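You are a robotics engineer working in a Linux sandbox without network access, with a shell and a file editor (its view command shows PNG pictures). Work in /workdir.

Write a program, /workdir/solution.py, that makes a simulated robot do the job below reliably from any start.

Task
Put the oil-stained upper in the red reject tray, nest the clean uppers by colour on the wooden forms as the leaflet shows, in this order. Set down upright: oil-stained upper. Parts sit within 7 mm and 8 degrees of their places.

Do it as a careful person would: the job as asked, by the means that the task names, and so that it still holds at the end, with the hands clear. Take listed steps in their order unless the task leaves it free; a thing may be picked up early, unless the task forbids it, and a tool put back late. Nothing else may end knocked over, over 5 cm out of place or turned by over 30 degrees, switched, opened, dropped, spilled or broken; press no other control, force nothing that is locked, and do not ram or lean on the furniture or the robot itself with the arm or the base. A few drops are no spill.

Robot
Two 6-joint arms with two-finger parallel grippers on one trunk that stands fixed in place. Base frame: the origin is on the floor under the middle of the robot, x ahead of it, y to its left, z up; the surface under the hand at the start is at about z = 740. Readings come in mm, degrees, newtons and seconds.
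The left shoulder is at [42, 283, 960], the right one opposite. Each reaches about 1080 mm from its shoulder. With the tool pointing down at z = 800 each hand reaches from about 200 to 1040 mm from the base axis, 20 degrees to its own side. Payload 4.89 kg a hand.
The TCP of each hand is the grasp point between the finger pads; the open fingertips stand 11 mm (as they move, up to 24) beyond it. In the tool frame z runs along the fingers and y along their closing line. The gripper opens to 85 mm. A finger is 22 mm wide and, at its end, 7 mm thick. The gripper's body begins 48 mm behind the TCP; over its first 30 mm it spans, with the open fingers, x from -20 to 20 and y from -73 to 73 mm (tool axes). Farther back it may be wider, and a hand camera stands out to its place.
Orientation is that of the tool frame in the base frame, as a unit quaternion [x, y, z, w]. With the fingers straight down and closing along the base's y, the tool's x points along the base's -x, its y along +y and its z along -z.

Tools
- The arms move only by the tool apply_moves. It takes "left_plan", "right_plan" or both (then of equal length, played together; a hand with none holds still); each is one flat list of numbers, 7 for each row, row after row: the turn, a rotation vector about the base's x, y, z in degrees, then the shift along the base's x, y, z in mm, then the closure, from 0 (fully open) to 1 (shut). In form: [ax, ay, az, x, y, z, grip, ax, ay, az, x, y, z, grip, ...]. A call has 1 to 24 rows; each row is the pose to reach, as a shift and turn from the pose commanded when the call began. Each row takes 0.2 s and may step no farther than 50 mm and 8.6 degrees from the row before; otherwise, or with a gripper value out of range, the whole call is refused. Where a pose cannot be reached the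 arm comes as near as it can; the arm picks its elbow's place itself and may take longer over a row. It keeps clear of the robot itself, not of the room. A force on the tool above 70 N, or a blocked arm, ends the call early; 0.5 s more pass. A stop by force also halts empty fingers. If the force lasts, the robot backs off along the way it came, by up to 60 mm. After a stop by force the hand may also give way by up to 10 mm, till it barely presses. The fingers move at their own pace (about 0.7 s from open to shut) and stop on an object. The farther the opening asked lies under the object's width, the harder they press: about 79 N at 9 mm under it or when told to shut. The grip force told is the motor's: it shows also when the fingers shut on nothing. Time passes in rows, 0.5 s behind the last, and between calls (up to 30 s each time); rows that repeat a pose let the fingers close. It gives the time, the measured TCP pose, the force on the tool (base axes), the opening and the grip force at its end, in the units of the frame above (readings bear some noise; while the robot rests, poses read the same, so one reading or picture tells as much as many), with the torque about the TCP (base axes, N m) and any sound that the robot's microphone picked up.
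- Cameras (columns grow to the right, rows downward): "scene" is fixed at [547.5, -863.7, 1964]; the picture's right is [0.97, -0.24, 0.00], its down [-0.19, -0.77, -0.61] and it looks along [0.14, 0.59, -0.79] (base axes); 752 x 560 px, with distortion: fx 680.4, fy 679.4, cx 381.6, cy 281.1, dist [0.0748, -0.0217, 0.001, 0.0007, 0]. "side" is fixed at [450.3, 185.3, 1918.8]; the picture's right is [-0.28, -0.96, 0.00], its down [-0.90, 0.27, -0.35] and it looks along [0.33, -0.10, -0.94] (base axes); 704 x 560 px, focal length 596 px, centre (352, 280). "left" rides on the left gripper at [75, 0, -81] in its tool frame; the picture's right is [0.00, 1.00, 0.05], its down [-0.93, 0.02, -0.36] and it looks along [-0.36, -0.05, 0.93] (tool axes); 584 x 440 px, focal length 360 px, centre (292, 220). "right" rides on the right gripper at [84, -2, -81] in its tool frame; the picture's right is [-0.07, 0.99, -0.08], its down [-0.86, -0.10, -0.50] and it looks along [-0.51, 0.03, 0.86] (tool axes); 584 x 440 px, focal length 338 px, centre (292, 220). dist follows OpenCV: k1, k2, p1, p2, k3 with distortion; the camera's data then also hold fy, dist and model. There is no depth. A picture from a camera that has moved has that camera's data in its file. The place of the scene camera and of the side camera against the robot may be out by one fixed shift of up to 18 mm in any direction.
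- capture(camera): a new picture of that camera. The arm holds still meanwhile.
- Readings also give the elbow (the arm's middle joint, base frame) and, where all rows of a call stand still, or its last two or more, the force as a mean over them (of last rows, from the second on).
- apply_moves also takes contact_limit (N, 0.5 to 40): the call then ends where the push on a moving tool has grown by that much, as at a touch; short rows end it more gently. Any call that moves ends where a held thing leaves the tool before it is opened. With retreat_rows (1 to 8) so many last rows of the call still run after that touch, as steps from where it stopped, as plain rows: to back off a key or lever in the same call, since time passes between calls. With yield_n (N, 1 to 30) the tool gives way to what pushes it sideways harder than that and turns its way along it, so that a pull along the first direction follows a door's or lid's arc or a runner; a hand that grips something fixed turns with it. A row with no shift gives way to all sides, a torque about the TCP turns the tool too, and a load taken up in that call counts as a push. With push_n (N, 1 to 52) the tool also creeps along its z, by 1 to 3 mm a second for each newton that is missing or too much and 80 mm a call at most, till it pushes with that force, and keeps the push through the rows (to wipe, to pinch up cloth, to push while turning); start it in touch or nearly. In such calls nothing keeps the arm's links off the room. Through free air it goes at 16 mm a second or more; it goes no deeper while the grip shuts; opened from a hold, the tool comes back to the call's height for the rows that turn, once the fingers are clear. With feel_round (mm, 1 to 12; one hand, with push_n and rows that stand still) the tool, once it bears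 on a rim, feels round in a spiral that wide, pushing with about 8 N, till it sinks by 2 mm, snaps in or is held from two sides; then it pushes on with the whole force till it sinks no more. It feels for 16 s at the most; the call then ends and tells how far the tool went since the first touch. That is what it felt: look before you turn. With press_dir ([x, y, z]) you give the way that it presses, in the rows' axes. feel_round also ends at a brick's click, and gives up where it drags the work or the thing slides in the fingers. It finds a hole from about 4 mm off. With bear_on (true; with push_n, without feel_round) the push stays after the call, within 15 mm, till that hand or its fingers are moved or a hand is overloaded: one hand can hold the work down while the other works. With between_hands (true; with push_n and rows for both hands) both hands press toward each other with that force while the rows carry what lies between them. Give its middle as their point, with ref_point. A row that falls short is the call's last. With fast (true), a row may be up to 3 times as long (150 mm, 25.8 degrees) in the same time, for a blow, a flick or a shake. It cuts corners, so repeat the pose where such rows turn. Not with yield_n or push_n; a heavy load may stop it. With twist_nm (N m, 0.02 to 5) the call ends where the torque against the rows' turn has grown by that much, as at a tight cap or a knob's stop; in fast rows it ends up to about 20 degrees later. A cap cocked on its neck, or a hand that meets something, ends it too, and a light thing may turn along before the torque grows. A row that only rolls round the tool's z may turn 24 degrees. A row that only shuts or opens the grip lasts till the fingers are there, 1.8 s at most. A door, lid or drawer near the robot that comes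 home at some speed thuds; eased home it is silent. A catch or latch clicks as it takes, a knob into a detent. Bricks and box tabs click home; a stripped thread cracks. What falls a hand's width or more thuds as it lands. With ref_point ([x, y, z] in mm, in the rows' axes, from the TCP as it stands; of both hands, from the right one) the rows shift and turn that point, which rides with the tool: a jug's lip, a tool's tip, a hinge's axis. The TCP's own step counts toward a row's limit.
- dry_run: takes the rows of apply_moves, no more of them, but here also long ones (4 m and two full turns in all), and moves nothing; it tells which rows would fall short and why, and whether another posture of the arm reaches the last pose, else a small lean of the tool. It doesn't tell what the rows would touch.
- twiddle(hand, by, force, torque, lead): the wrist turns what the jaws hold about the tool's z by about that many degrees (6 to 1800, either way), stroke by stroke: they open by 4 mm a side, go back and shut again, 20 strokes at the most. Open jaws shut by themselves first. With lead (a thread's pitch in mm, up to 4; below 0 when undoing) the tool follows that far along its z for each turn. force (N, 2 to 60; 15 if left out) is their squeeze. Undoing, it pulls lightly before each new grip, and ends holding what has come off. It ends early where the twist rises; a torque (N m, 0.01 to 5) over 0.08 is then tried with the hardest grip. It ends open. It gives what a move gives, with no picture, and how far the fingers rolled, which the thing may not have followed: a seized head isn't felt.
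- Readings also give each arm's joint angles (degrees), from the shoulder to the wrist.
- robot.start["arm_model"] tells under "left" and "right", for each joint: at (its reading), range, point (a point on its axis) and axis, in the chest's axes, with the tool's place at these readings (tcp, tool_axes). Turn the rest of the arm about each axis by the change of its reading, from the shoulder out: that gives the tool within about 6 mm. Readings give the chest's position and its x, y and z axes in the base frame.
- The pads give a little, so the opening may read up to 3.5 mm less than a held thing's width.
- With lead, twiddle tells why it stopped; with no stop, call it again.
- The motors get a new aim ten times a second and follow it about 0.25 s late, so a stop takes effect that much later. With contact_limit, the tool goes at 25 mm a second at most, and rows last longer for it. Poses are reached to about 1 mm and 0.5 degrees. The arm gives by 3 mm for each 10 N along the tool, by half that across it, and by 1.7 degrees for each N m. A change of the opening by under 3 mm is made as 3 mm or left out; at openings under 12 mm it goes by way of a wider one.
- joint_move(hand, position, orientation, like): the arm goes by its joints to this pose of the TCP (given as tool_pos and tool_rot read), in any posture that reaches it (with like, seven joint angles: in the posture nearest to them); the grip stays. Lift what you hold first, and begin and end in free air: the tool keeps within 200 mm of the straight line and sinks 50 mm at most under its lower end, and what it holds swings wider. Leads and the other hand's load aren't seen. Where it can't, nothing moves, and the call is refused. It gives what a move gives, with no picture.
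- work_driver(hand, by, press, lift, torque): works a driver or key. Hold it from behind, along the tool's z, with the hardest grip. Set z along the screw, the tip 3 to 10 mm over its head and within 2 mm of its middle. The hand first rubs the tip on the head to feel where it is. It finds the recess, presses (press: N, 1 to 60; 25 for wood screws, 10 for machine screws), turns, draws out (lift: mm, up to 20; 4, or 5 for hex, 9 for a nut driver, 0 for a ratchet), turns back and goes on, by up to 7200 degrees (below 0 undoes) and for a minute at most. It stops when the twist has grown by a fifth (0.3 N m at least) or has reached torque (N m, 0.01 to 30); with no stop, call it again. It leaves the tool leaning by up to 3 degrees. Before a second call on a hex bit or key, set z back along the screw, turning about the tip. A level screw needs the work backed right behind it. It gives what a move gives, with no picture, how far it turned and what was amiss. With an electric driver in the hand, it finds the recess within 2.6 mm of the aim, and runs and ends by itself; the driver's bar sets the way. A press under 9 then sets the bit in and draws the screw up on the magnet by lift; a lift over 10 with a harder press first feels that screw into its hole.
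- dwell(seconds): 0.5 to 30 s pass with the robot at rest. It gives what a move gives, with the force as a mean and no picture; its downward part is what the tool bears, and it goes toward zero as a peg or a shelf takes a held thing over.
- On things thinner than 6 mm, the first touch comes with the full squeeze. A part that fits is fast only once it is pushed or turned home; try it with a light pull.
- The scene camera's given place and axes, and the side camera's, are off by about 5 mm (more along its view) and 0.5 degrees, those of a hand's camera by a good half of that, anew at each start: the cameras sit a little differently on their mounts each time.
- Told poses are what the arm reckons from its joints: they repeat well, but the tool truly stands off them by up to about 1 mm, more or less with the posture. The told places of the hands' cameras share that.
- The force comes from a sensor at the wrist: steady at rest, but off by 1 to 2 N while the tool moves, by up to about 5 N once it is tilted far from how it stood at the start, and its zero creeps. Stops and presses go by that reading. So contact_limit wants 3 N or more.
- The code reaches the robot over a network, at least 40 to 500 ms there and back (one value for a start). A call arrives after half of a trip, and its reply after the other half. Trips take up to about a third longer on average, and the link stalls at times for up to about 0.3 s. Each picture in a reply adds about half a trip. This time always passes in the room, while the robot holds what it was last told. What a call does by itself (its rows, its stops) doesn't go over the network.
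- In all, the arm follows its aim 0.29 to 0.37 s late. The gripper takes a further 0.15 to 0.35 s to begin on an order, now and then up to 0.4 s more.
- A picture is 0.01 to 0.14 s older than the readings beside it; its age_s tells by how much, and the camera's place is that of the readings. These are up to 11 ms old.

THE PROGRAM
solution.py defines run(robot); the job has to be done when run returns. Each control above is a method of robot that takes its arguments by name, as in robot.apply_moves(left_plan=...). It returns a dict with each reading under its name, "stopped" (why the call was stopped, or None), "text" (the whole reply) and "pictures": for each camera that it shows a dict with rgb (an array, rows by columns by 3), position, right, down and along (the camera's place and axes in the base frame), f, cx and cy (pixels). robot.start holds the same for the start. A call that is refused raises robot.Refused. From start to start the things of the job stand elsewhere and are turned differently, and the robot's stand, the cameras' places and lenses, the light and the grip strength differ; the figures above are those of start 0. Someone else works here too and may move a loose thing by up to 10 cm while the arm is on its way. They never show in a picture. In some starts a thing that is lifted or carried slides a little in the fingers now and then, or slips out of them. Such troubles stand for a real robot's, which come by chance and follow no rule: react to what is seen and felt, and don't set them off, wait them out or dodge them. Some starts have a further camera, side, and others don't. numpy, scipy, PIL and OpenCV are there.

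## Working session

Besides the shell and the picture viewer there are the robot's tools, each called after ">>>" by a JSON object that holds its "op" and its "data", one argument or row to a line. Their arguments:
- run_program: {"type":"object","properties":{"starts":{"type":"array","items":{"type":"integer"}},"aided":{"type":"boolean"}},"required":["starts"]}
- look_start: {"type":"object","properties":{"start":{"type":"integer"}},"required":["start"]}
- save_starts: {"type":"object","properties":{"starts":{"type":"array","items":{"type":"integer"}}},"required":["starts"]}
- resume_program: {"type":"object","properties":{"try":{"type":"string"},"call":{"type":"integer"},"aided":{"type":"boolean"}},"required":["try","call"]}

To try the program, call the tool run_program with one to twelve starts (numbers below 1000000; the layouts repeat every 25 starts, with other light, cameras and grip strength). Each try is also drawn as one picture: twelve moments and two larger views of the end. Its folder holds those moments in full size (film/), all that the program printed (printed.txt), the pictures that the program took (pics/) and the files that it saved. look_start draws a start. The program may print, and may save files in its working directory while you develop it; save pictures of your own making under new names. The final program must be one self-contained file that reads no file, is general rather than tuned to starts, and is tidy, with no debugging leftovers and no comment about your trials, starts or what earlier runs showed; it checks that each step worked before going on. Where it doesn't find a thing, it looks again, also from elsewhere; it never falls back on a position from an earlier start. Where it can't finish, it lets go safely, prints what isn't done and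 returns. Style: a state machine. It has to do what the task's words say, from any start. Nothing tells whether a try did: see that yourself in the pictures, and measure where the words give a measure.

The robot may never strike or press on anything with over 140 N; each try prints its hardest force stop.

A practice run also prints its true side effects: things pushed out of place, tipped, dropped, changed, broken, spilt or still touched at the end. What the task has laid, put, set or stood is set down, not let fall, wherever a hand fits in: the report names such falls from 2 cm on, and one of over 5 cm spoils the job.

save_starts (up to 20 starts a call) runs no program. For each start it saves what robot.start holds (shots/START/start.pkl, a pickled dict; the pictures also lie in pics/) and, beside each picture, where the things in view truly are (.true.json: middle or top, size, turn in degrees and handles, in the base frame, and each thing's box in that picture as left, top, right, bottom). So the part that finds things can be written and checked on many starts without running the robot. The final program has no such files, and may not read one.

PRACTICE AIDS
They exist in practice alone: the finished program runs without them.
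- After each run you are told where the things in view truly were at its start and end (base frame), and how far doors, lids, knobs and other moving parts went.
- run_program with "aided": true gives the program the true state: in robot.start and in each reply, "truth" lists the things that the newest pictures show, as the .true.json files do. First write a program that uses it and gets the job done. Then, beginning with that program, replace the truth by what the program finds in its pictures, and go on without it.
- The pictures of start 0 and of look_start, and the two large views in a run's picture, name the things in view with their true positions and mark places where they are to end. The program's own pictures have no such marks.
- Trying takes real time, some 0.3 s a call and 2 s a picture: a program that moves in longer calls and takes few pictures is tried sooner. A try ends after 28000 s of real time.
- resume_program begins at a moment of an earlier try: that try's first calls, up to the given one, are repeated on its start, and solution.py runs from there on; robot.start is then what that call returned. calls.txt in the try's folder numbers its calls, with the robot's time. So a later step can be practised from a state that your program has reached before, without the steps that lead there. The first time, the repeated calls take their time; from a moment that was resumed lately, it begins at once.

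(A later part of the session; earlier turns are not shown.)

```bash
cd /workdir && cat src/g_plan.py src/h_arms.py
```

```text
# ------------------------------------------------------------------------------------------------
# Choosing grasps and ways
# ------------------------------------------------------------------------------------------------

FULLY_OPEN = 85.3
CLOSING_TIPS = box_corners((-11, 11), (-30, 30), (21,))
CAMERA = np.array([80.0, 0.0, -82.0])           # roughly, in the tool frame
CAMERA_AIM = np.array([-0.276, 0.0, 0.961])     # the middle of what it sees past the fingers
ARM_RADII = np.array([55, 48, 48, 48, 62, 62, 62], float)
LOAD_POINTS = upper_skin(np.array([0, 30, 60, 84])[:, None], np.arange(-180, 180, 20)).reshape(-1, 3)
APPROACH = 55.0         # how far above its grasp the open hand takes its last look
HOVER = 18.0            # room under a held upper before it is lowered
ROW_SHIFT, ROW_TURN = 42.0, 7.5
UPRIGHT, LYING = 20.0, 50.0     # the tilts below and above which an upper counts as such
COMFORT_RADIUS = 600.0
STOP_COST = 6.0         # of setting an upper down and taking it anew
AWKWARD = 9.0           # the cost above which such a stop is considered


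@lru_cache
def hand_balls(opening):
    """The hand with its camera as balls in the tool frame: x, y, z and radius."""
    half, tip = opening / 2, finger_tip(opening)
    finger = [(x, half + y, tip - back, 7) for x in (-5, 5) for y, back in ((5, 6), (6, 19))] + [
        (0, half + 11, tip - 35, 13), (0, half + 14, tip - 50, 19), (0, half / 2 + 30, -62, 23)]
    body = [(0, 0, -72, 30), (0, 0, -105, 45), (0, 0, -150, 42), (0, 0, -195, 45), (82, 0, -88, 31), (55, 0, -120, 22)]
    return np.vstack([finger, np.multiply(finger, (1, -1, 1, 1)), body])


@dataclass(frozen=True, eq=False)
class Grasp:
    """A hold on a point of an upper: the tool's pose from there, the width held and the opening on the way in."""
    point: np.ndarray
    tool: Pose
    width: float
    opening: float
    cost: float

    def on(self, upper):
        return Pose(upper.neck + upper.place(self.point) - upper.place(NECK), upper.pose.rot) @ self.tool

    def backed_off(self, tool):
        """Where the hand comes from and goes back to."""
        return tool.shifted(APPROACH * (UP if (tool @ self.tool.inverse()).tilt < UPRIGHT else -tool.rot[:, 2]))

    def before(self, upper):
        return self.backed_off(self.on(upper))

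    def stands_it_up(self):
        return self.tool.rot[2, 2] < -0.1

    def clears_the_upper(self):
        balls = hand_balls(self.opening)
        return np.all(SKIN.query(self.point + self.tool.apply(balls[:, :3]))[0] > balls[:, 3] - 2)


def lean_cost(lean):
    return (lean / 30) ** 2 + max(lean, 0) / 40


def neck_grasps(leans, opening):
    """Grasps from the toe, the heel and the sides, for pairs of a lean and how far short the fingers stay."""
    for (facing, penalty), skew, (lean, short) in product(
            ((180, 0.0), (0, 0.7), (90, 8.0), (-90, 8.0)), (0, -15, 15, -30, 30), leans):
        for lean in {lean, -lean}:
            rot = tool_rot(facing + skew, lean)
            cost = lean_cost(lean) + (skew / 17) ** 4 + short / 2 + penalty
            yield Grasp(NECK, Pose(-short * rot[:, 2], rot), NECK_WIDTH, opening, cost)


def tab_pinches(leans):
    """Holds on a pull tab with the lowest corner of the pads, which stay just above the collar."""
    for (foot, tip), facing, lean in product(PULL_TABS, (90, -90, 180, 0), leans):
        by_faces = abs(facing) == 90
        slant = np.degrees(np.arctan2(*(tip - foot)[::2]))
        rot = turn((0, 1, 0), slant * by_faces) @ tool_rot(facing, lean)
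        middle, corner = (rot @ (np.sign(lean) * (11 - inset), 0, finger_tip(0) - inset) for inset in (5.5, 0))
        yield Grasp(np.array([0.3 * foot[0] + 0.7 * tip[0], NECK[1], foot[2] + 4]),
                    Pose(-np.append(middle[:2], corner[2]), rot), LEATHER_THICKNESS if by_faces else TAB_WIDTH,
                    22.0 if by_faces else 40.0, lean_cost(lean) + abs(tip[0]) / 40 + (16 if by_faces else 18))


def rim_pinches():
    """Holds with one finger inside the open end, good for getting a lying upper out of a tight spot."""
    for angle, skew, side in product(range(-180, 180, 20), (0, -25, 25, -50, 50), (-1, 1)):
        rim, inward, onward = upper_skin([0, 16, 0], [angle, angle, angle + 2])
        normal = np.cross(onward - rim, inward - rim)
        normal, along = normal / np.linalg.norm(normal), np.cross(normal, onward - rim)
        along /= np.linalg.norm(along)
        rot = turn(normal, skew) @ np.column_stack([side * np.cross(normal, along), side * normal, along])
        yield Grasp(rim, Pose(7 * along, rot), LEATHER_THICKNESS, 26.0, 30 + (skew / 22) ** 2)


SKIN = cKDTree(SURFACES["black"])
GRASPS = [*neck_grasps([(0, 0), (15, 0), (30, 0), (45, 0), (55, 0), *product((50, 60), (8, 15))], FULLY_OPEN),
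          *tab_pinches(range(-60, 61, 15))]
GRASPS_IF_LYING = list(filter(Grasp.clears_the_upper, [
    *neck_grasps(product((0, 25, 50, 60, 70, 80, 95, 110), (2, 8, 14)), 76.0),
    *tab_pinches(range(-120, 121, 20)), *rim_pinches()]))


def arm_gap(hand, tool, obstacles, opening=FULLY_OPEN):
    """The joints for a tool pose and the room around arm and hand there; None if out of reach."""
    joints = solve_joints(hand, tool)
    if joints is None:
        return None, 0.0
    (elbow, *wrist), balls = arm_chain(hand, joints)[1], hand_balls(opening)
    centres = [tool.apply(balls[:, :3]), np.linspace(elbow, wrist[0], 5), wrist[1:]]
    return joints, obstacles.gap(np.vstack(centres), np.append(balls[:, 3], ARM_RADII))


def stance_cost(hand, tool, rise, obstacles, opening=FULLY_OPEN):
    """How awkward it is to work at a tool pose and rise from it; infinite if it cannot be done."""
    if tool.rot[2, 2] > 0.1 or tool.apply(CLOSING_TIPS)[:, 2].min() < obstacles.table + 3:
        return np.inf
    joints, gap = arm_gap(hand, tool, obstacles, opening)
    above = None if joints is None or gap < 4 else solve_joints(hand, tool.raised(rise))
    if above is None:
        return np.inf
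    slack = np.minimum(np.minimum(joints, above) - JOINT_LOW, JOINT_HIGH - np.maximum(joints, above))
    return ((30 - gap) / 13) ** 2 + (np.maximum(0, 1 - slack / (10, 10, 22, 15, 15, 10)) ** 2).sum() * 4


def heading(tool):
    return np.degrees(np.arctan2(-tool.rot[0, 1], tool.rot[1, 1]))


def blend(start, end, swing, share):
    """A pose on the way from start to end, while the tool swings by that angle about the vertical."""
    pose = start.toward(Pose(end.pos, turn_z(-swing) @ end.rot), share)
    return Pose(pose.pos, turn_z(share * swing) @ pose.rot)


def rows_between(start, end, swing=0.0):
    twist = np.hypot(swing, angle_between(start.rot, turn_z(-swing) @ end.rot))
    count = int(np.ceil(max(start.distance(end) / ROW_SHIFT, twist / ROW_TURN, 1)))
    return [blend(start, end, swing, (i + 1) / count) for i in range(count)]


def straight_ways(hand, start, end):
    shortest = wrap(heading(end) - heading(start))
    return [rows_between(start, end, swing) for swing in (shortest, shortest - 360 * np.sign(shortest))]


def bent_ways(hand, start, end):
    """Ways by a stop at a comfortable reach, turning all along or at the stop."""
    middle = (start.pos + end.pos) / 2
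    outward = (middle - shoulder(hand)) * (1, 1, 0)
    stop = middle + outward * (COMFORT_RADIUS / np.linalg.norm(outward) - 1)
    shortest = wrap(heading(end) - heading(start))
    for swing in (shortest, shortest - 360 * np.sign(shortest)):
        before, between, after = (Pose(stop, blend(start, end, swing, share).rot) for share in (0, 0.5, 1))
        yield rows_between(start, between, swing / 2) + rows_between(between, end, swing / 2)
        yield rows_between(start, before) + rows_between(before, after, swing) + rows_between(after, end)


def jointwise_ways(hand, start, end):
    ends = [solve_joints(hand, pose, slack=6.0) for pose in (start, end)]
    if ends[0] is not None and ends[1] is not None:
        coarse = [arm_chain(hand, joints)[0] for joints in np.linspace(*ends, 9)]
        pace = max(max(a.distance(b) / ROW_SHIFT, angle_between(a.rot, b.rot) / ROW_TURN)
                   for a, b in zip(coarse, coarse[1:]))
        yield [arm_chain(hand, joints)[0] for joints in np.linspace(*ends, int(8 * pace) + 2)[1:]]


def way_is_free(hand, start, rows, obstacles, load):
    """Whether the arm can follow the rows; only what rises or sinks at the ends may pass close to things."""
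    joints = [solve_joints(hand, pose) for pose in rows]
    if any(angles is None for angles in joints):
        return False
    first = solve_joints(hand, start, slack=6.0)
    if np.abs(np.diff(joints if first is None else [first] + joints, axis=0)).max(initial=0) > 45:
        return False
    for before, pose in zip([start] + rows, rows):
        if np.hypot(*(pose.pos - before.pos)[:2]) < 1 and angle_between(before.rot, pose.rot) < 1:
            continue
        for tool in (before.toward(pose, 0.5), pose):
            near_end = min(tool.distance(start), tool.distance(rows[-1])) < 30
            if obstacles and arm_gap(hand, tool, obstacles)[1] < (3 if near_end else 14):
                return False
            if load and obstacles.gap((tool @ load.pose).apply(LOAD_POINTS * load.scale), 0.0) < 14:
                return False
    return True


def find_way(hand, start, end, obstacles, load=None):
    """Rows from start to end that keep the arm and a load, posed in the tool frame, off the obstacles."""
    for ways in (straight_ways, bent_ways, jointwise_ways) if load else (straight_ways, jointwise_ways, bent_ways):
        for height in min(start.pos[2], end.pos[2]) + np.array([0, 30, 60, 90, 120, 150, 190, 240]):
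            over_start, over_end = (pose.raised(max(height - pose.pos[2], 0)) for pose in (start, end))
            rise = rows_between(start, over_start) if height > start.pos[2] + 1 else []
            sink = rows_between(over_end, end) if height > end.pos[2] else []
            for rows in ways(hand, over_start, over_end):
                if way_is_free(hand, start, rise + rows + sink, obstacles, load):
                    return rise + rows + sink
    return None


def viewpoints(hand, point, yaws, obstacles):
    """Unlike tool poses that show a point from the side, looking along the yaws or as nearly so as can be."""
    options = sorted(product(range(-90, 91, 15), (25, 15, 5, 35, -10), (370, 440, 510)),
                     key=lambda option: abs(option[0]) + 2 * abs(option[1] - 25) + option[2] / 5)
    views = []
    for yaw in sorted(yaws, key=abs, reverse=True):
        for swerve, lean, distance in options:
            rot = tool_rot(yaw + swerve, lean)
            view = Pose(point - rot @ (CAMERA + distance * CAMERA_AIM), rot)
            if all(angle_between(rot, other.rot) > 28 for other in views) and stance_cost(hand, view, 0, obstacles) < 2:
                views.append(view)
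                break
    return sorted(views, key=heading)


@dataclass
class Transfer:
    """One upper taken with one hand and set down at a pose: in a place, or on the table if that is None."""
    upper: Thing
    hand: str
    grasp: Grasp
    target: Pose
    place: str = None

    def pick(self):
        return self.grasp.on(self.upper)

    def entry(self):
        """How far the upper has to be lowered from clear above."""
        return entry_depth(self.place, self.upper.scale)


def entry_depth(place, scale):
    return {None: 0.0, "tray": TRAY_HEIGHT}.get(place, UPPER_HEIGHT) * scale + HOVER


def stances(upper, rise, obstacles, choices):
    """Those choices of a hand and a grasp that can work on an upper as it is posed, with their costs."""
    costs = {}
    for hand, grasp in choices:
        cost = stance_cost(hand, grasp.on(upper), rise, obstacles, grasp.opening)
        if np.isfinite(cost) and (upper.pose.tilt < UPRIGHT or arm_gap(hand, grasp.before(upper), obstacles)[1] > 4):
            costs[hand, grasp] = cost + grasp.cost / 2
    return costs


def cheapest(costs, each):
    """The cheapest few choices for each hand."""
    ranked = sorted(costs, key=costs.get)
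    return [choice for hand in HANDS for choice in [choice for choice in ranked if choice[0] == hand][:each]]


def laid_down(upper, rot):
    """An upper with such a tilt, laid on the floor at the origin with its neck toward +x."""
    rot = turn_z(-np.degrees(np.arctan2(rot[1, 2], rot[0, 2]))) @ rot
    turned = upper.at(Pose(np.zeros(3), rot))
    return upper.at(Pose(-np.append(turned.middle[:2], turned.place(LOAD_POINTS)[:, 2].min()), rot))


class Options:
    """The transfers that bring one upper on toward a place, or upright onto the table, with their costs."""

    def __init__(self, scene, upper, place):
        self.scene, self.upper, self.place = scene, upper, place
        self.obstacles = Obstacles(scene, [upper])
        self.lying = upper.pose.tilt > LYING
        self.choices = [(hand, grasp) for hand in HANDS for grasp in (GRASPS_IF_LYING if self.lying else GRASPS)]
        self.picks = {} if scene.on_top_of(upper) else stances(upper, 130.0, self.obstacles, self.choices)

    def free_spots(self, toward, count):
        """Spots on the table with room all round, as nearly as can be on the way to a point."""
        may_hide_one = self.upper in self.scene.astray()
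        free = (self.scene.edge_distance > 105) & ~self.scene.covered(100, () if may_hide_one else [self.upper])
        free &= footprint(self.scene.leaflet, (-2000, -160), (-2000, 2000))
        spots = GRID[::8, ::8][free[::8, ::8]]
        detours = sum(np.linalg.norm(spots - point[:2], axis=1) for point in (self.upper.pose.pos, toward))
        return [(spots[index], detours[index] / 400) for index in np.argsort(detours)[:count]]

    def endings(self, choices):
        """Poses in which the upper may end, each with the choices that can set it there."""
        if self.place is None:
            goals = [Pose.flat(*spot, self.scene.table, yaw) for spot, _ in self.free_spots(self.upper.pose.pos, 60)[::3]
                     for yaw in range(0, 360, 45)]
            obstacles = self.obstacles
        else:
            goals = [goal for goal in self.scene.goal(self.place) if not self.scene.on_top_of(self.upper, goal)]
            obstacles = Obstacles(self.scene, [self.upper] + self.scene.placed[self.place])
        rise = entry_depth(self.place, self.upper.scale) + 40 * (self.place is None) + 10
        return [(goal, stances(self.upper.at(goal), rise, obstacles, choices)) for goal in goals]

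    def direct(self):
        picks = {choice: cost for choice, cost in self.picks.items() if choice[1].stands_it_up()}
        for goal, costs in self.endings(list(picks) if self.place else cheapest(picks, 12)):
            for choice, cost in costs.items():
                yield (self.picks[choice] + cost + self.upper.pose.distance(goal) / 400,
                       Transfer(self.upper, *choice, goal, self.place))

    def by_a_stop(self):
        """Transfers to a stop on the table from which another grasp or the other hand does better."""
        first = cheapest(self.picks, 4)
        for goal, last in self.endings(self.choices):
            for spot, detour in self.free_spots(goal.pos, 30):
                for yaw in goal.yaw + np.arange(0, 360, 45):
                    stop = self.upper.at(Pose.flat(*spot, self.scene.table, yaw))
                    onward = stances(stop, 130.0, self.obstacles, cheapest(last, 4))
                    yield from self.stops_at(stop, first, [cost + last[choice] + detour for choice, cost in onward.items()])

    def turned_round(self):
        """Transfers that lay a lying upper where it can be taken so as to stand it up."""
        first = cheapest(self.picks, 8)
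        held, rested = laid_down(self.upper, self.upper.pose.rot), laid_down(self.upper, turn((1, 0, 0), 109))
        raising = [(hand, grasp) for hand, grasp in self.choices if grasp.stands_it_up()
                   and abs(grasp.tool.rot[0, 1]) > 0.99 and grasp.on(rested).rot[2, 2] < -0.75]
        for (spot, detour), yaw in product(self.free_spots(self.upper.pose.pos, 90)[::3], range(0, 360, 45)):
            frame = Pose.flat(*spot, self.scene.table, yaw)
            onward = stances(rested.at(frame @ rested.pose), 130.0, self.obstacles, raising)
            yield from self.stops_at(held.at(frame @ held.pose), first,
                                     [cost + detour - len(onward) / 4 for cost in onward.values()])

    def stops_at(self, stop, choices, later_costs):
        for choice, cost in stances(stop, 60.0, self.obstacles, choices if later_costs else []).items():
            yield STOP_COST + self.picks[choice] + cost + min(later_costs), Transfer(self.upper, *choice, stop.pose)

    def best(self, offers):
        for cost, transfer in sorted(offers, key=lambda offer: offer[0])[:40]:
            start, end = transfer.pick(), transfer.grasp.on(self.upper.at(transfer.target))
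            load = self.upper.at(start.inverse() @ self.upper.pose)
            if find_way(transfer.hand, start.raised(HOVER), end.raised(transfer.entry()), self.obstacles, load):
                return cost, transfer
        return np.inf, None


def plan_transfer(scene, uppers, place):
    """The easiest transfer that brings one of some uppers on toward a place, or None."""
    options = [option for option in (Options(scene, upper, place) for upper in uppers) if option.picks]
    plans = [(np.inf, None)] + [option.best(option.direct()) for option in options]
    for index, option in enumerate(sorted(options, key=lambda option: min(option.picks.values()))):
        if min(cost for cost, _ in plans) < (AWKWARD if place and index == 0 else np.inf):
            break
        if place or option.lying:
            plans.append(option.best(option.by_a_stop() if place else option.turned_round()))
    log('   costs', np.round([cost for cost, _ in plans[1:]], 1))
    return min(plans, key=lambda plan: plan[0])[1]


# ------------------------------------------------------------------------------------------------
# Moving the arms
# ------------------------------------------------------------------------------------------------

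SQUEEZE = 7.5       # how far the opening asked lies under the width of what is held


class Arms:
    def __init__(self, robot):
        self.robot, self.reading = robot, robot.start
        self.closure = dict.fromkeys(HANDS, 0.0)
        self.mounts = {hand: np.zeros(6) for hand in HANDS}

    def tool(self, hand):
        return Pose(np.array(self.reading[f"{hand}_tool_pos"], float),
                    Rotation.from_quat(self.reading[f"{hand}_tool_rot"]).as_matrix())

    def opening(self, hand):
        return self.reading[f"{hand}_grip_width"]

    def look(self, hand):
        data = self.robot.capture(camera=hand)["pictures"][hand]
        return Picture(data, hand, self.tool(hand), self.opening(hand), self.mounts[hand])

    def play(self, hand, poses, **guards):
        """Sends one call's rows; tells whether they ran to their end."""
        base = self.tool(hand)
        rows = [[*Rotation.from_matrix(pose.rot @ base.rot.T).as_rotvec(degrees=True), *(pose.pos - base.pos),
                 self.closure[hand]] for pose in poses]
        return self.attempt(self.robot.apply_moves, **{f"{hand}_plan": np.ravel(rows).tolist()}, **guards)

    def attempt(self, control, **arguments):
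        try:
            self.reading = control(**arguments)
        except self.robot.Refused:
            log('   REFUSED', _tb.format_exc()[-300:])
            return False
        return not self.reading["stopped"]

    def swing(self, hand, pose):
        """Goes by the joints to a pose in free air, in the posture that the arm began with."""
        return self.attempt(self.robot.joint_move, hand=hand, position=pose.pos.tolist(),
                            orientation=Rotation.from_matrix(pose.rot).as_quat().tolist(),
                            like=list(self.robot.start[f"{hand}_joint angles"]))

    def follow(self, hand, poses, **guards):
        """Moves through the poses; tells whether the hand got to the last one."""
        for first in range(0, len(poses), 22):
            chunk = poses[first:first + 22]
            if not self.play(hand, rows_between(self.tool(hand), chunk[0]) + chunk[1:], **guards):
                return False
            if not self.tool(hand).is_near(chunk[-1], 10, 4):
                return False
        return True

    def go(self, hand, pose, **guards):
        return self.follow(hand, rows_between(self.tool(hand), pose), **guards)

    def open_to(self, hand, opening):
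        closure = float(np.clip(1 - opening / FULLY_OPEN, 0, 1))
        if closure != self.closure[hand]:
            self.closure[hand] = closure
            self.play(hand, [self.tool(hand)] * 3)

    def squeeze(self, hand, width):
        """Closes the fingers step by step on a thing of about this width, firmly but not hard."""
        asked = width - SQUEEZE
        for _ in range(4):
            self.open_to(hand, asked)
            if abs(self.opening(hand) - SQUEEZE - asked) < 3:
                break
            asked = self.opening(hand) - SQUEEZE

    def holds(self, hand):
        return self.opening(hand) > 25 and self.reading[f"{hand}_finger_force"] > 4
```

```bash
cd /workdir && cat src/f_scene.py src/e_lost.py
```

```text
# ------------------------------------------------------------------------------------------------
# What is known of the work place
# ------------------------------------------------------------------------------------------------

WANTED = {"tray": 1, "black": 4, "brown": 5}    # uppers for each place, as the task and the leaflet give it
ALLOWED_SHIFT, ALLOWED_TURN = 7.0, 8.0
TABLE_HEIGHT = 740.0    # roughly; the survey measures it
GOOD_MATCH, FAIR_MATCH, NO_MATCH = 0.62, 0.48, 0.35
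STAINED = 0.05
LEAST_GAIN = -1200.0    # mm^2; even a true upper loses some at its edges
SURFACES = {kind: np.vstack(parts)[::3] for kind, parts in BODIES.items()}
SURFACES["board"] = np.insert(lattice(*zip(-BOARD_HALF, BOARD_HALF), 10.0), 2, BOARD_TOP, axis=1)


class Scene:
    def __init__(self, table):
        self.table = table
        self.board = self.tray = self.leaflet = None
        self.forms = {}
        self.loose = []                                     # uppers that are not in their places yet
        self.placed = {"tray": [], "black": [], "brown": []}
        self.edge_distance = np.zeros(GRID.shape[:2])       # how far each cell is inside the table's edge
        self.clutter = np.zeros((0, 3))
        self.hint = None                                    # where a missing upper is most likely to be

    def uppers(self):
        return self.loose + [upper for pile in self.placed.values() for upper in pile]

    def things(self, without=()):
        everything = self.uppers() + list(self.forms.values()) + [self.board, self.tray]
        return [thing for thing in everything if thing is not None and thing not in without]

    def waiting(self, place):
        return [upper for upper in self.loose if upper.home == place]

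    def astray(self):
        """The loose uppers that do not stand on the table."""
        return [upper for upper in self.loose if not upper.pose.is_near(upper.pose.stood_at(self.table), 0.5, 0.5)]

    def short_of(self, place):
        return WANTED[place] - len(self.waiting(place) + self.placed[place])

    def missing(self):
        """The places for which too few uppers are known."""
        return [place for place in WANTED if self.short_of(place) > 0]

    def next_place(self):
        """The tray first; then black and brown by turns, as in the leaflet."""
        if not self.placed["tray"]:
            return "tray"
        return min(filter(self.waiting, self.forms), key=lambda colour: len(self.placed[colour]), default=None)

    def goal(self, place, fan=NEST_FAN):
        """The poses in which the next upper may end in the tray or on a form."""
        if place == "tray":
            return [self.tray.pose @ Pose.flat(0, 0, TRAY_FLOOR, yaw) for yaw in (0, 180)]
        form = self.forms[place]
        return [form.pose @ nested(len(self.placed[place]), form.scale, fan)]

    def misfit(self, upper, place):
        """How far an upper is from the next free seat of a place, as a share of what the task allows."""
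        goals = self.goal(place) + self.goal(place, 0.7 * NEST_FAN)
        return min(max(np.linalg.norm(upper.middle - upper.at(goal).middle) / ALLOWED_SHIFT,
                       angle_between(upper.pose.rot, goal.rot) / ALLOWED_TURN) for goal in goals)

    def on_top_of(self, upper, pose=None):
        """The loose uppers in the way of lifting an upper straight up, or of lowering it to a pose."""
        own = upper.at(pose or upper.pose).place(SURFACES[upper.kind])
        columns = cKDTree(own[:, :2])

        def overhangs(points):
            gaps, nearest = columns.query(points[:, :2])
            return np.sum((gaps < 3) & (points[:, 2] > own[nearest, 2])) > max(5, np.sum(gaps < 3) / 2)

        return [other for other in self.loose if other is not upper and overhangs(other.place(SURFACES[other.kind]))]

    def covered(self, margin, without=()):
        """The cells within a margin of any known thing."""
        free = np.ones(GRID.shape[:2], bool)
        for thing in self.things(without):
            fill = np.zeros(GRID.shape[:2], np.uint8)
            fill_hull(fill, ((thing.place(SURFACES[thing.kind])[:, :2] - GRID[0, 0]) / CELL)[:, ::-1])
            free &= fill == 0
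        return CELL * ndimage.distance_transform_edt(free) <= margin

    def map_table(self, pictures):
        """Finds the table's edges, and any heap of other things beside it."""
        in_front = footprint(self.leaflet, (-2000, LEAFLET_LENGTH * LEAFLET_SLOPE[0]), (-2000, 2000))
        grey = (colour_share(pictures, ["table"], level(self.table)) > 0.3) & in_front
        labels = ndimage.label(ndimage.binary_opening(grey | self.covered(0), iterations=3))[0]
        top = np.zeros(GRID.shape[:2], np.uint8)
        fill_hull(top, np.argwhere(labels == labels[cell_of(self.board.pose.pos)])[:, ::-1])
        self.edge_distance = CELL * ndimage.distance_transform_edt(np.pad(top, 1))[1:-1, 1:-1]
        heap = (colour_share(pictures, ["warm"], level(self.table + 30)) > 0.6) & (top == 0) & in_front
        depth = CELL * ndimage.distance_transform_edt(ndimage.binary_opening(heap, iterations=4))
        self.clutter = np.column_stack([GRID[depth > 0], self.table + np.minimum(30 + 1.5 * depth[depth > 0], 150)])

    def refit(self, thing, pictures, freedom=STANDING, reaches=WIDE, start=None):
        """A copy of a thing fitted to the pictures, and how well it matches."""
        trial, others = thing.at(start or thing.pose), self.things([thing])
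        pictures = [picture for picture in pictures if trial.silhouette(picture).any()]
        return trial, fit(trial, pictures, [confusion(trial, others, picture) for picture in pictures], freedom, reaches)

    def is_double(self, seen, without=()):
        """Whether an upper would take up the room of a known one, rather than sit on it or under it."""
        for upper in self.uppers():
            x, y, z = (seen.neck - upper.neck) @ upper.pose.rot
            if upper not in without and np.hypot(x, y) < 30 and (-6 if upper in self.astray() else -60) < z < 6:
                return True
        return False

    def settled(self, pose):
        standing = pose.stood_at(self.table)
        return standing if pose.is_near(standing, 2.5, 3.0) else pose

    def refresh(self, pictures, region=EVERYWHERE):
        """Brings what is known of a region up to date."""
        self.follow_tray(pictures)
        for upper in list(self.loose):
            if region[cell_of(upper.pose.pos)]:
                self.recheck_loose(upper, pictures)
        self.find_missing(pictures, region)
        if not self.missing():
            for place, pile in self.placed.items():
                if pile and region[cell_of(pile[-1].pose.pos)]:
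                    self.recheck_top(place, pictures)
            self.find_missing(pictures, region)

    def follow_tray(self, pictures):
        """Tells whether the pictures show the tray, and takes note if it has been moved."""
        seen, match = self.refit(self.tray, pictures)
        log('   tray', match, fmt(self.tray.pose.inverse() @ seen.pose))
        if match.points > 40 and match.share < GOOD_MATCH:
            elsewhere = find_tray(pictures, self.table)
            seen, match = self.refit(self.tray, pictures, start=elsewhere and elsewhere.pose)
        shown = match.points > 40 and match.share > GOOD_MATCH
        if shown and not seen.pose.is_near(self.tray.pose, 2.5, 1.5):
            self.tray.pose = seen.pose
        return shown

    def recheck_loose(self, upper, pictures):
        freedom, least = (FALLEN, FAIR_MATCH) if upper in self.astray() else (STANDING, GOOD_MATCH)
        seen, match = self.refit(upper, pictures, freedom, NEAR)
        log('   loose', upper.kind, upper.pose.pos.round(), match)
        if match.points > 40 and match.share < least:
            self.loose.remove(upper)
        elif match.points > 100:
            upper.pose = self.settled(seen.pose)

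    def recheck_top(self, place, pictures):
        top = self.placed[place][-1]
        if any(np.linalg.norm(upper.middle - top.middle) < 105 for upper in self.astray()):
            return
        self.placed[place].pop()
        seen, match = self.refit(top, pictures, SEATED)
        log('   top', place, match, round(self.misfit(seen, place), 2))
        if match.points < 60 or NO_MATCH < match.share < GOOD_MATCH:
            self.placed[place].append(top)
        elif match.share > NO_MATCH and not self.is_double(seen):
            knocked = self.misfit(seen, place) > max(0.75, self.misfit(top, place) + 0.15)
            (self.loose if knocked else self.placed[place]).append(seen)

    def find_missing(self, pictures, region):
        if self.missing():
            region, known, reject_lost = region & (self.edge_distance > 0), len(self.loose), self.short_of("tray")
            self.loose += find_uppers(pictures, self.table, self.board.scale, region & ~self.covered(20),
                                      self.things(), GOOD_MATCH)
            for kind, places in (("black", ["black"]), ("brown", ["brown"]), ("reject", ["brown", "tray"])):
                if self.short_of(places[-1]) > 0 and sum(map(self.short_of, places)) > 0:
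                    self.loose += self.find_fallen(kind, pictures, region)
            if reject_lost:
                self.tell_reject(self.loose[known:] or self.loose * (self.short_of("brown") < 0), pictures)

    def find_fallen(self, kind, pictures, region):
        """An upper in any pose, perhaps slipped over another one or a form, as a list of at most one."""
        evidence, scale = Evidence(pictures, kind, self.things(), self.leaflet), self.size_of(kind)
        self.hint = evidence.strongest(self.table, region)
        seats = [upper.pose @ nested(1, scale) for upper in self.loose + self.placed["tray"]]
        seats += [self.goal(colour)[0] @ Pose.flat(0, 0, 0, yaw) for colour in self.forms for yaw in (-14, 0, 14)]
        poses = [] if self.hint is None else evidence.likely_poses(self.hint, self.table, scale)
        merits = {}
        for pose in poses + [seat for seat in seats if region[cell_of(seat.pos)]]:
            seen, match = self.refit(Thing(kind, pose, scale), pictures, FALLEN)
            seen, match = self.refit(seen, pictures, FALLEN, NEAR)
            gain = evidence.scores(seen.place([BULK]), seen.pose.rot[None], scale)[0]
            log('   fallen', kind, match, round(gain), seen.middle.round(), round(seen.pose.yaw), round(seen.pose.tilt), self.is_double(seen))
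            if match.points > 60 and match.share > FAIR_MATCH and gain > LEAST_GAIN and not self.is_double(seen):
                merits[seen.at(self.settled(seen.pose))] = match.share + gain / 8000
        return sorted(merits, key=merits.get)[-1:]

    def size_of(self, kind):
        return (self.tray if kind == "reject" else self.board).scale

    def tell_reject(self, suspects, pictures):
        """Marks the one that shows a stain as the reject."""
        stains = {upper: stain_share(upper, pictures, self.things([upper]))
                  for upper in suspects if upper.kind != "black"}
        log('   stains', np.round(sorted(stains.values()), 2))
        if max(stains.values(), default=0) > STAINED:
            for upper in stains:
                upper.kind = "reject" if upper is max(stains, key=stains.get) else "brown"
                upper.scale = self.size_of(upper.kind)
            self.recheck_loose(self.waiting("tray")[0], pictures)


def read_scene(pictures, mounts):
    """The scene as the survey shows it, or None if the board, the tray or the leaflet is not found."""
    scene = Scene(TABLE_HEIGHT)
    scene.board, scene.tray = find_board(pictures, scene.table), find_tray(pictures, scene.table)
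    if not scene.board or not scene.tray:
        return None
    grey = votes(pictures, ["table"], level(scene.table))[1] > 0.5
    region = (ndimage.uniform_filter(grey.astype(float), 33) > 0.25) & ~scene.covered(15)
    scene.loose = find_uppers(pictures, scene.table, NOMINAL_SCALE, region, scene.things(), 0.45)
    if len(scene.loose) < 3:
        return None
    scene.table = calibrate(scene.loose + [scene.tray], pictures, mounts)
    rough = scene.board.pose
    fits = []
    for offset in (0, -9, 9):
        scene.board = Thing("board", Pose.flat(*rough.apply((offset, 0, 0))[:2], scene.table, rough.yaw),
                            scene.loose[0].scale)
        fits.append(scene.refit(scene.board, pictures))
    scene.board, match = max(fits, key=lambda pair: pair[1].share)
    scene.leaflet = find_leaflet(pictures, scene.table, scene.board)
    log('board', match, [round(m.share, 2) for _, m in fits])
    if match.share < GOOD_MATCH or not scene.leaflet:
        return None
    scene.forms = find_forms(pictures, scene.board)
    scene.map_table(pictures)
    for upper in list(scene.loose):
        scene.recheck_loose(upper, pictures)
    scene.tell_reject(scene.loose, pictures)
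    scene.find_missing(pictures, EVERYWHERE)
    standing = [upper for upper in scene.loose if upper not in scene.astray()]
    scene.table = calibrate([scene.board, scene.tray] + standing, pictures, mounts)
    scene.forms = find_forms(pictures, scene.board)
    return scene


class Obstacles:
    """The table, the wall behind the leaflet and the things, less those that are being handled."""

    def __init__(self, scene, without=()):
        self.table, self.leaflet = scene.table, scene.leaflet
        borders = LEAFLET_SHEET[np.abs(LEAFLET_SHEET[:, 1]) == LEAFLET_HALF_WIDTH]
        stand = np.vstack([LEAFLET_SHEET] + [borders * (1, 1, share) for share in (0.2, 0.4, 0.6, 0.8)])
        points = [thing.place(SURFACES[thing.kind]) for thing in scene.things(without)]
        self.tree = cKDTree(np.vstack(points + [scene.clutter, self.leaflet.apply(stand)]))

    def gap(self, centres, radii):
        """The least room around a set of balls, up to 30 mm."""
        wall = LEAFLET_LENGTH * LEAFLET_SLOPE[0] + 10 - self.leaflet.local(centres)[:, 0]
        things = self.tree.query(centres, distance_upper_bound=np.max(radii) + 30)[0]
        return min(30.0, (np.min([wall, things, centres[:, 2] - self.table], axis=0) - radii).min())


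# ------------------------------------------------------------------------------------------------
# Finding an upper that has fallen, however it lies
# ------------------------------------------------------------------------------------------------

BULK = np.array([-12.0, 0.0, 32.0])     # about the middle of an upper's volume


def shell_patches():
    """Patches that cover an upper and its opening: their middles, and their normals times their areas."""
    heights, angles = (grid.ravel() for grid in np.meshgrid(np.arange(6, 84, 12), np.arange(-180, 180, 24)))
    leather = (heights > 10) | (np.abs(angles) > 65)
    heights, angles = heights[leather], angles[leather]
    areas = np.cross(upper_skin(heights, angles + 12) - upper_skin(heights, angles - 12),
                     upper_skin(heights + 6, angles) - upper_skin(heights - 6, angles))
    opening = np.vstack([share * upper_skin(0, np.arange(-180, 180, 36)) for share in (0.45, 0.87)])
    return np.vstack([upper_skin(heights, angles), opening]), np.vstack([areas] + [520 * UP] * len(opening))


PATCHES, PATCH_AREAS = shell_patches()


class Evidence:
    """What speaks for and against a further upper of a kind, pixel by pixel, beside the known things."""

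    def __init__(self, pictures, kind, things, leaflet):
        self.leaflet = leaflet
        self.views = [(picture, self.weigh(picture, TONES[kind], things, leaflet)) for picture in pictures]

    @staticmethod
    def weigh(picture, tone, things, leaflet):
        """Two images: the evidence, and the distance of any tall thing that may hide the upper."""
        expected, distance = np.full(picture.shape, "none"), np.full(picture.shape, 3000.0)
        ranges = {thing: 3000.0 if thing.kind in ("board", "tray") else
                  np.linalg.norm(thing.middle - picture.camera.pos) + 30 * (thing.kind == "form") for thing in things}
        for thing in sorted(things, key=ranges.get, reverse=True):
            shown = thing.silhouette(picture) > 0
            expected[shown], distance[shown] = TONES[thing.kind], ranges[thing]
            if thing.kind == "board":
                expected[thing.silhouette(picture, OUTLINES["board"]) > 0] = "dark"
        trust = 1 - 0.4 * picture.silhouette([leaflet.apply(LEAFLET_SHEET)])
        weight = np.full(picture.shape, -1.0)
        for name, strength in (("dark", 0.4 * (expected != "warm")), (tone, 1.0)):
            weight = np.where(picture.layer(name), (strength - grow(expected == name, 2)) * trust, weight)
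        weight = cv2.GaussianBlur(weight * ~picture.fingers, (0, 0), 2.5)
        return np.dstack([weight, distance]).astype(np.float32)

    def strongest(self, table, region):
        """The point above a region of the table that most pictures show as unexplained, if any."""
        heights = table + np.arange(20, 170, 12)
        points = np.stack([level(height)[::2, ::2] for height in heights], 2)
        total, views = np.zeros((2,) + points.shape[:-1])
        for picture, image in self.views:
            pixels = picture.project(points)
            weight = picture.read(image, pixels)[..., 0]
            total, views = total + np.minimum(weight, 2 * weight), views + picture.sees(pixels)
        total *= self.leaflet.local(points) @ np.cross(LEAFLET_SLOPE, (0, 1, 0)) > 20 - np.maximum(
            np.abs(self.leaflet.local(points)[..., 1]) - LEAFLET_HALF_WIDTH, 0) * 20
        score = ndimage.gaussian_filter(np.maximum(total - 1, 0) / (views + 2), 1.6) * region[::2, ::2, None]
        log('   strongest', points[np.unravel_index(score.argmax(), score.shape)], score.max())
        return points[np.unravel_index(score.argmax(), score.shape)] if score.max() > 0.002 else None

    def scores(self, middles, rots, scale):
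        """For many poses at once, how much area in mm^2 an upper there would explain in each picture."""
        turned = rots.transpose(0, 2, 1)
        points, areas = middles[:, None] + scale * (PATCHES - BULK) @ turned, PATCH_AREAS @ turned
        total = np.zeros(len(middles))
        for picture, image in self.views:
            rays = middles - picture.camera.pos
            ranges = np.linalg.norm(rays, axis=1, keepdims=True)
            weight, cover = np.moveaxis(picture.read(image, picture.project(points)), -1, 0)
            total += (np.abs(areas @ (rays / ranges)[..., None])[..., 0] * weight * (cover > ranges - 35)).sum(1)
        return total / (2 * len(self.views))

    def likely_poses(self, around, table, scale):
        """The best few unlike poses near a point, bred from random ones by ever smaller changes."""
        random = np.random.default_rng(0)
        quaternions = random.normal(size=(3000, 4)) * np.repeat([(1, 1, 1, 1), (0.15, 0.15, 1, 1)], 1500, axis=0)
        middles, rots = around + random.normal(0, 18, (3000, 3)), Rotation.from_quat(quaternions).as_matrix()
        scores = self.scores(middles, rots, scale)
        for spread, count in zip(np.geomspace(14, 2.5, 14), np.geomspace(60, 6, 14).astype(int)):
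            kept = unlike_best(scores, rots, count)
            changes = random.normal(0, spread, (2, len(kept), 30, 3)) * (np.arange(30) > 0)[:, None]
            middles = (middles[kept, None] + 0.6 * changes[0]).reshape(-1, 3)
            rots = turn(changes[1].reshape(-1, 3), 1.0) @ np.repeat(rots[kept], 30, axis=0)
            middles[:, 2] = np.maximum(middles[:, 2], table - scale * (rots[:, 2] @ (PATCHES - BULK).T).min(1))
            scores = self.scores(middles, rots, scale)
        log('   likely', scores[unlike_best(scores, rots, 4)].round())
        return [Pose(middles[i] - scale * rots[i] @ BULK, rots[i]) for i in unlike_best(scores, rots, 6)]


def unlike_best(scores, rots, count):
    kept, scores = [], scores.copy()
    while len(kept) < count and np.isfinite(scores.max()):
        kept.append(scores.argmax())
        scores[(rots * rots[kept[-1]]).sum((1, 2)) > 1 + 2 * np.cos(np.radians(25))] = -np.inf
    return kept
```

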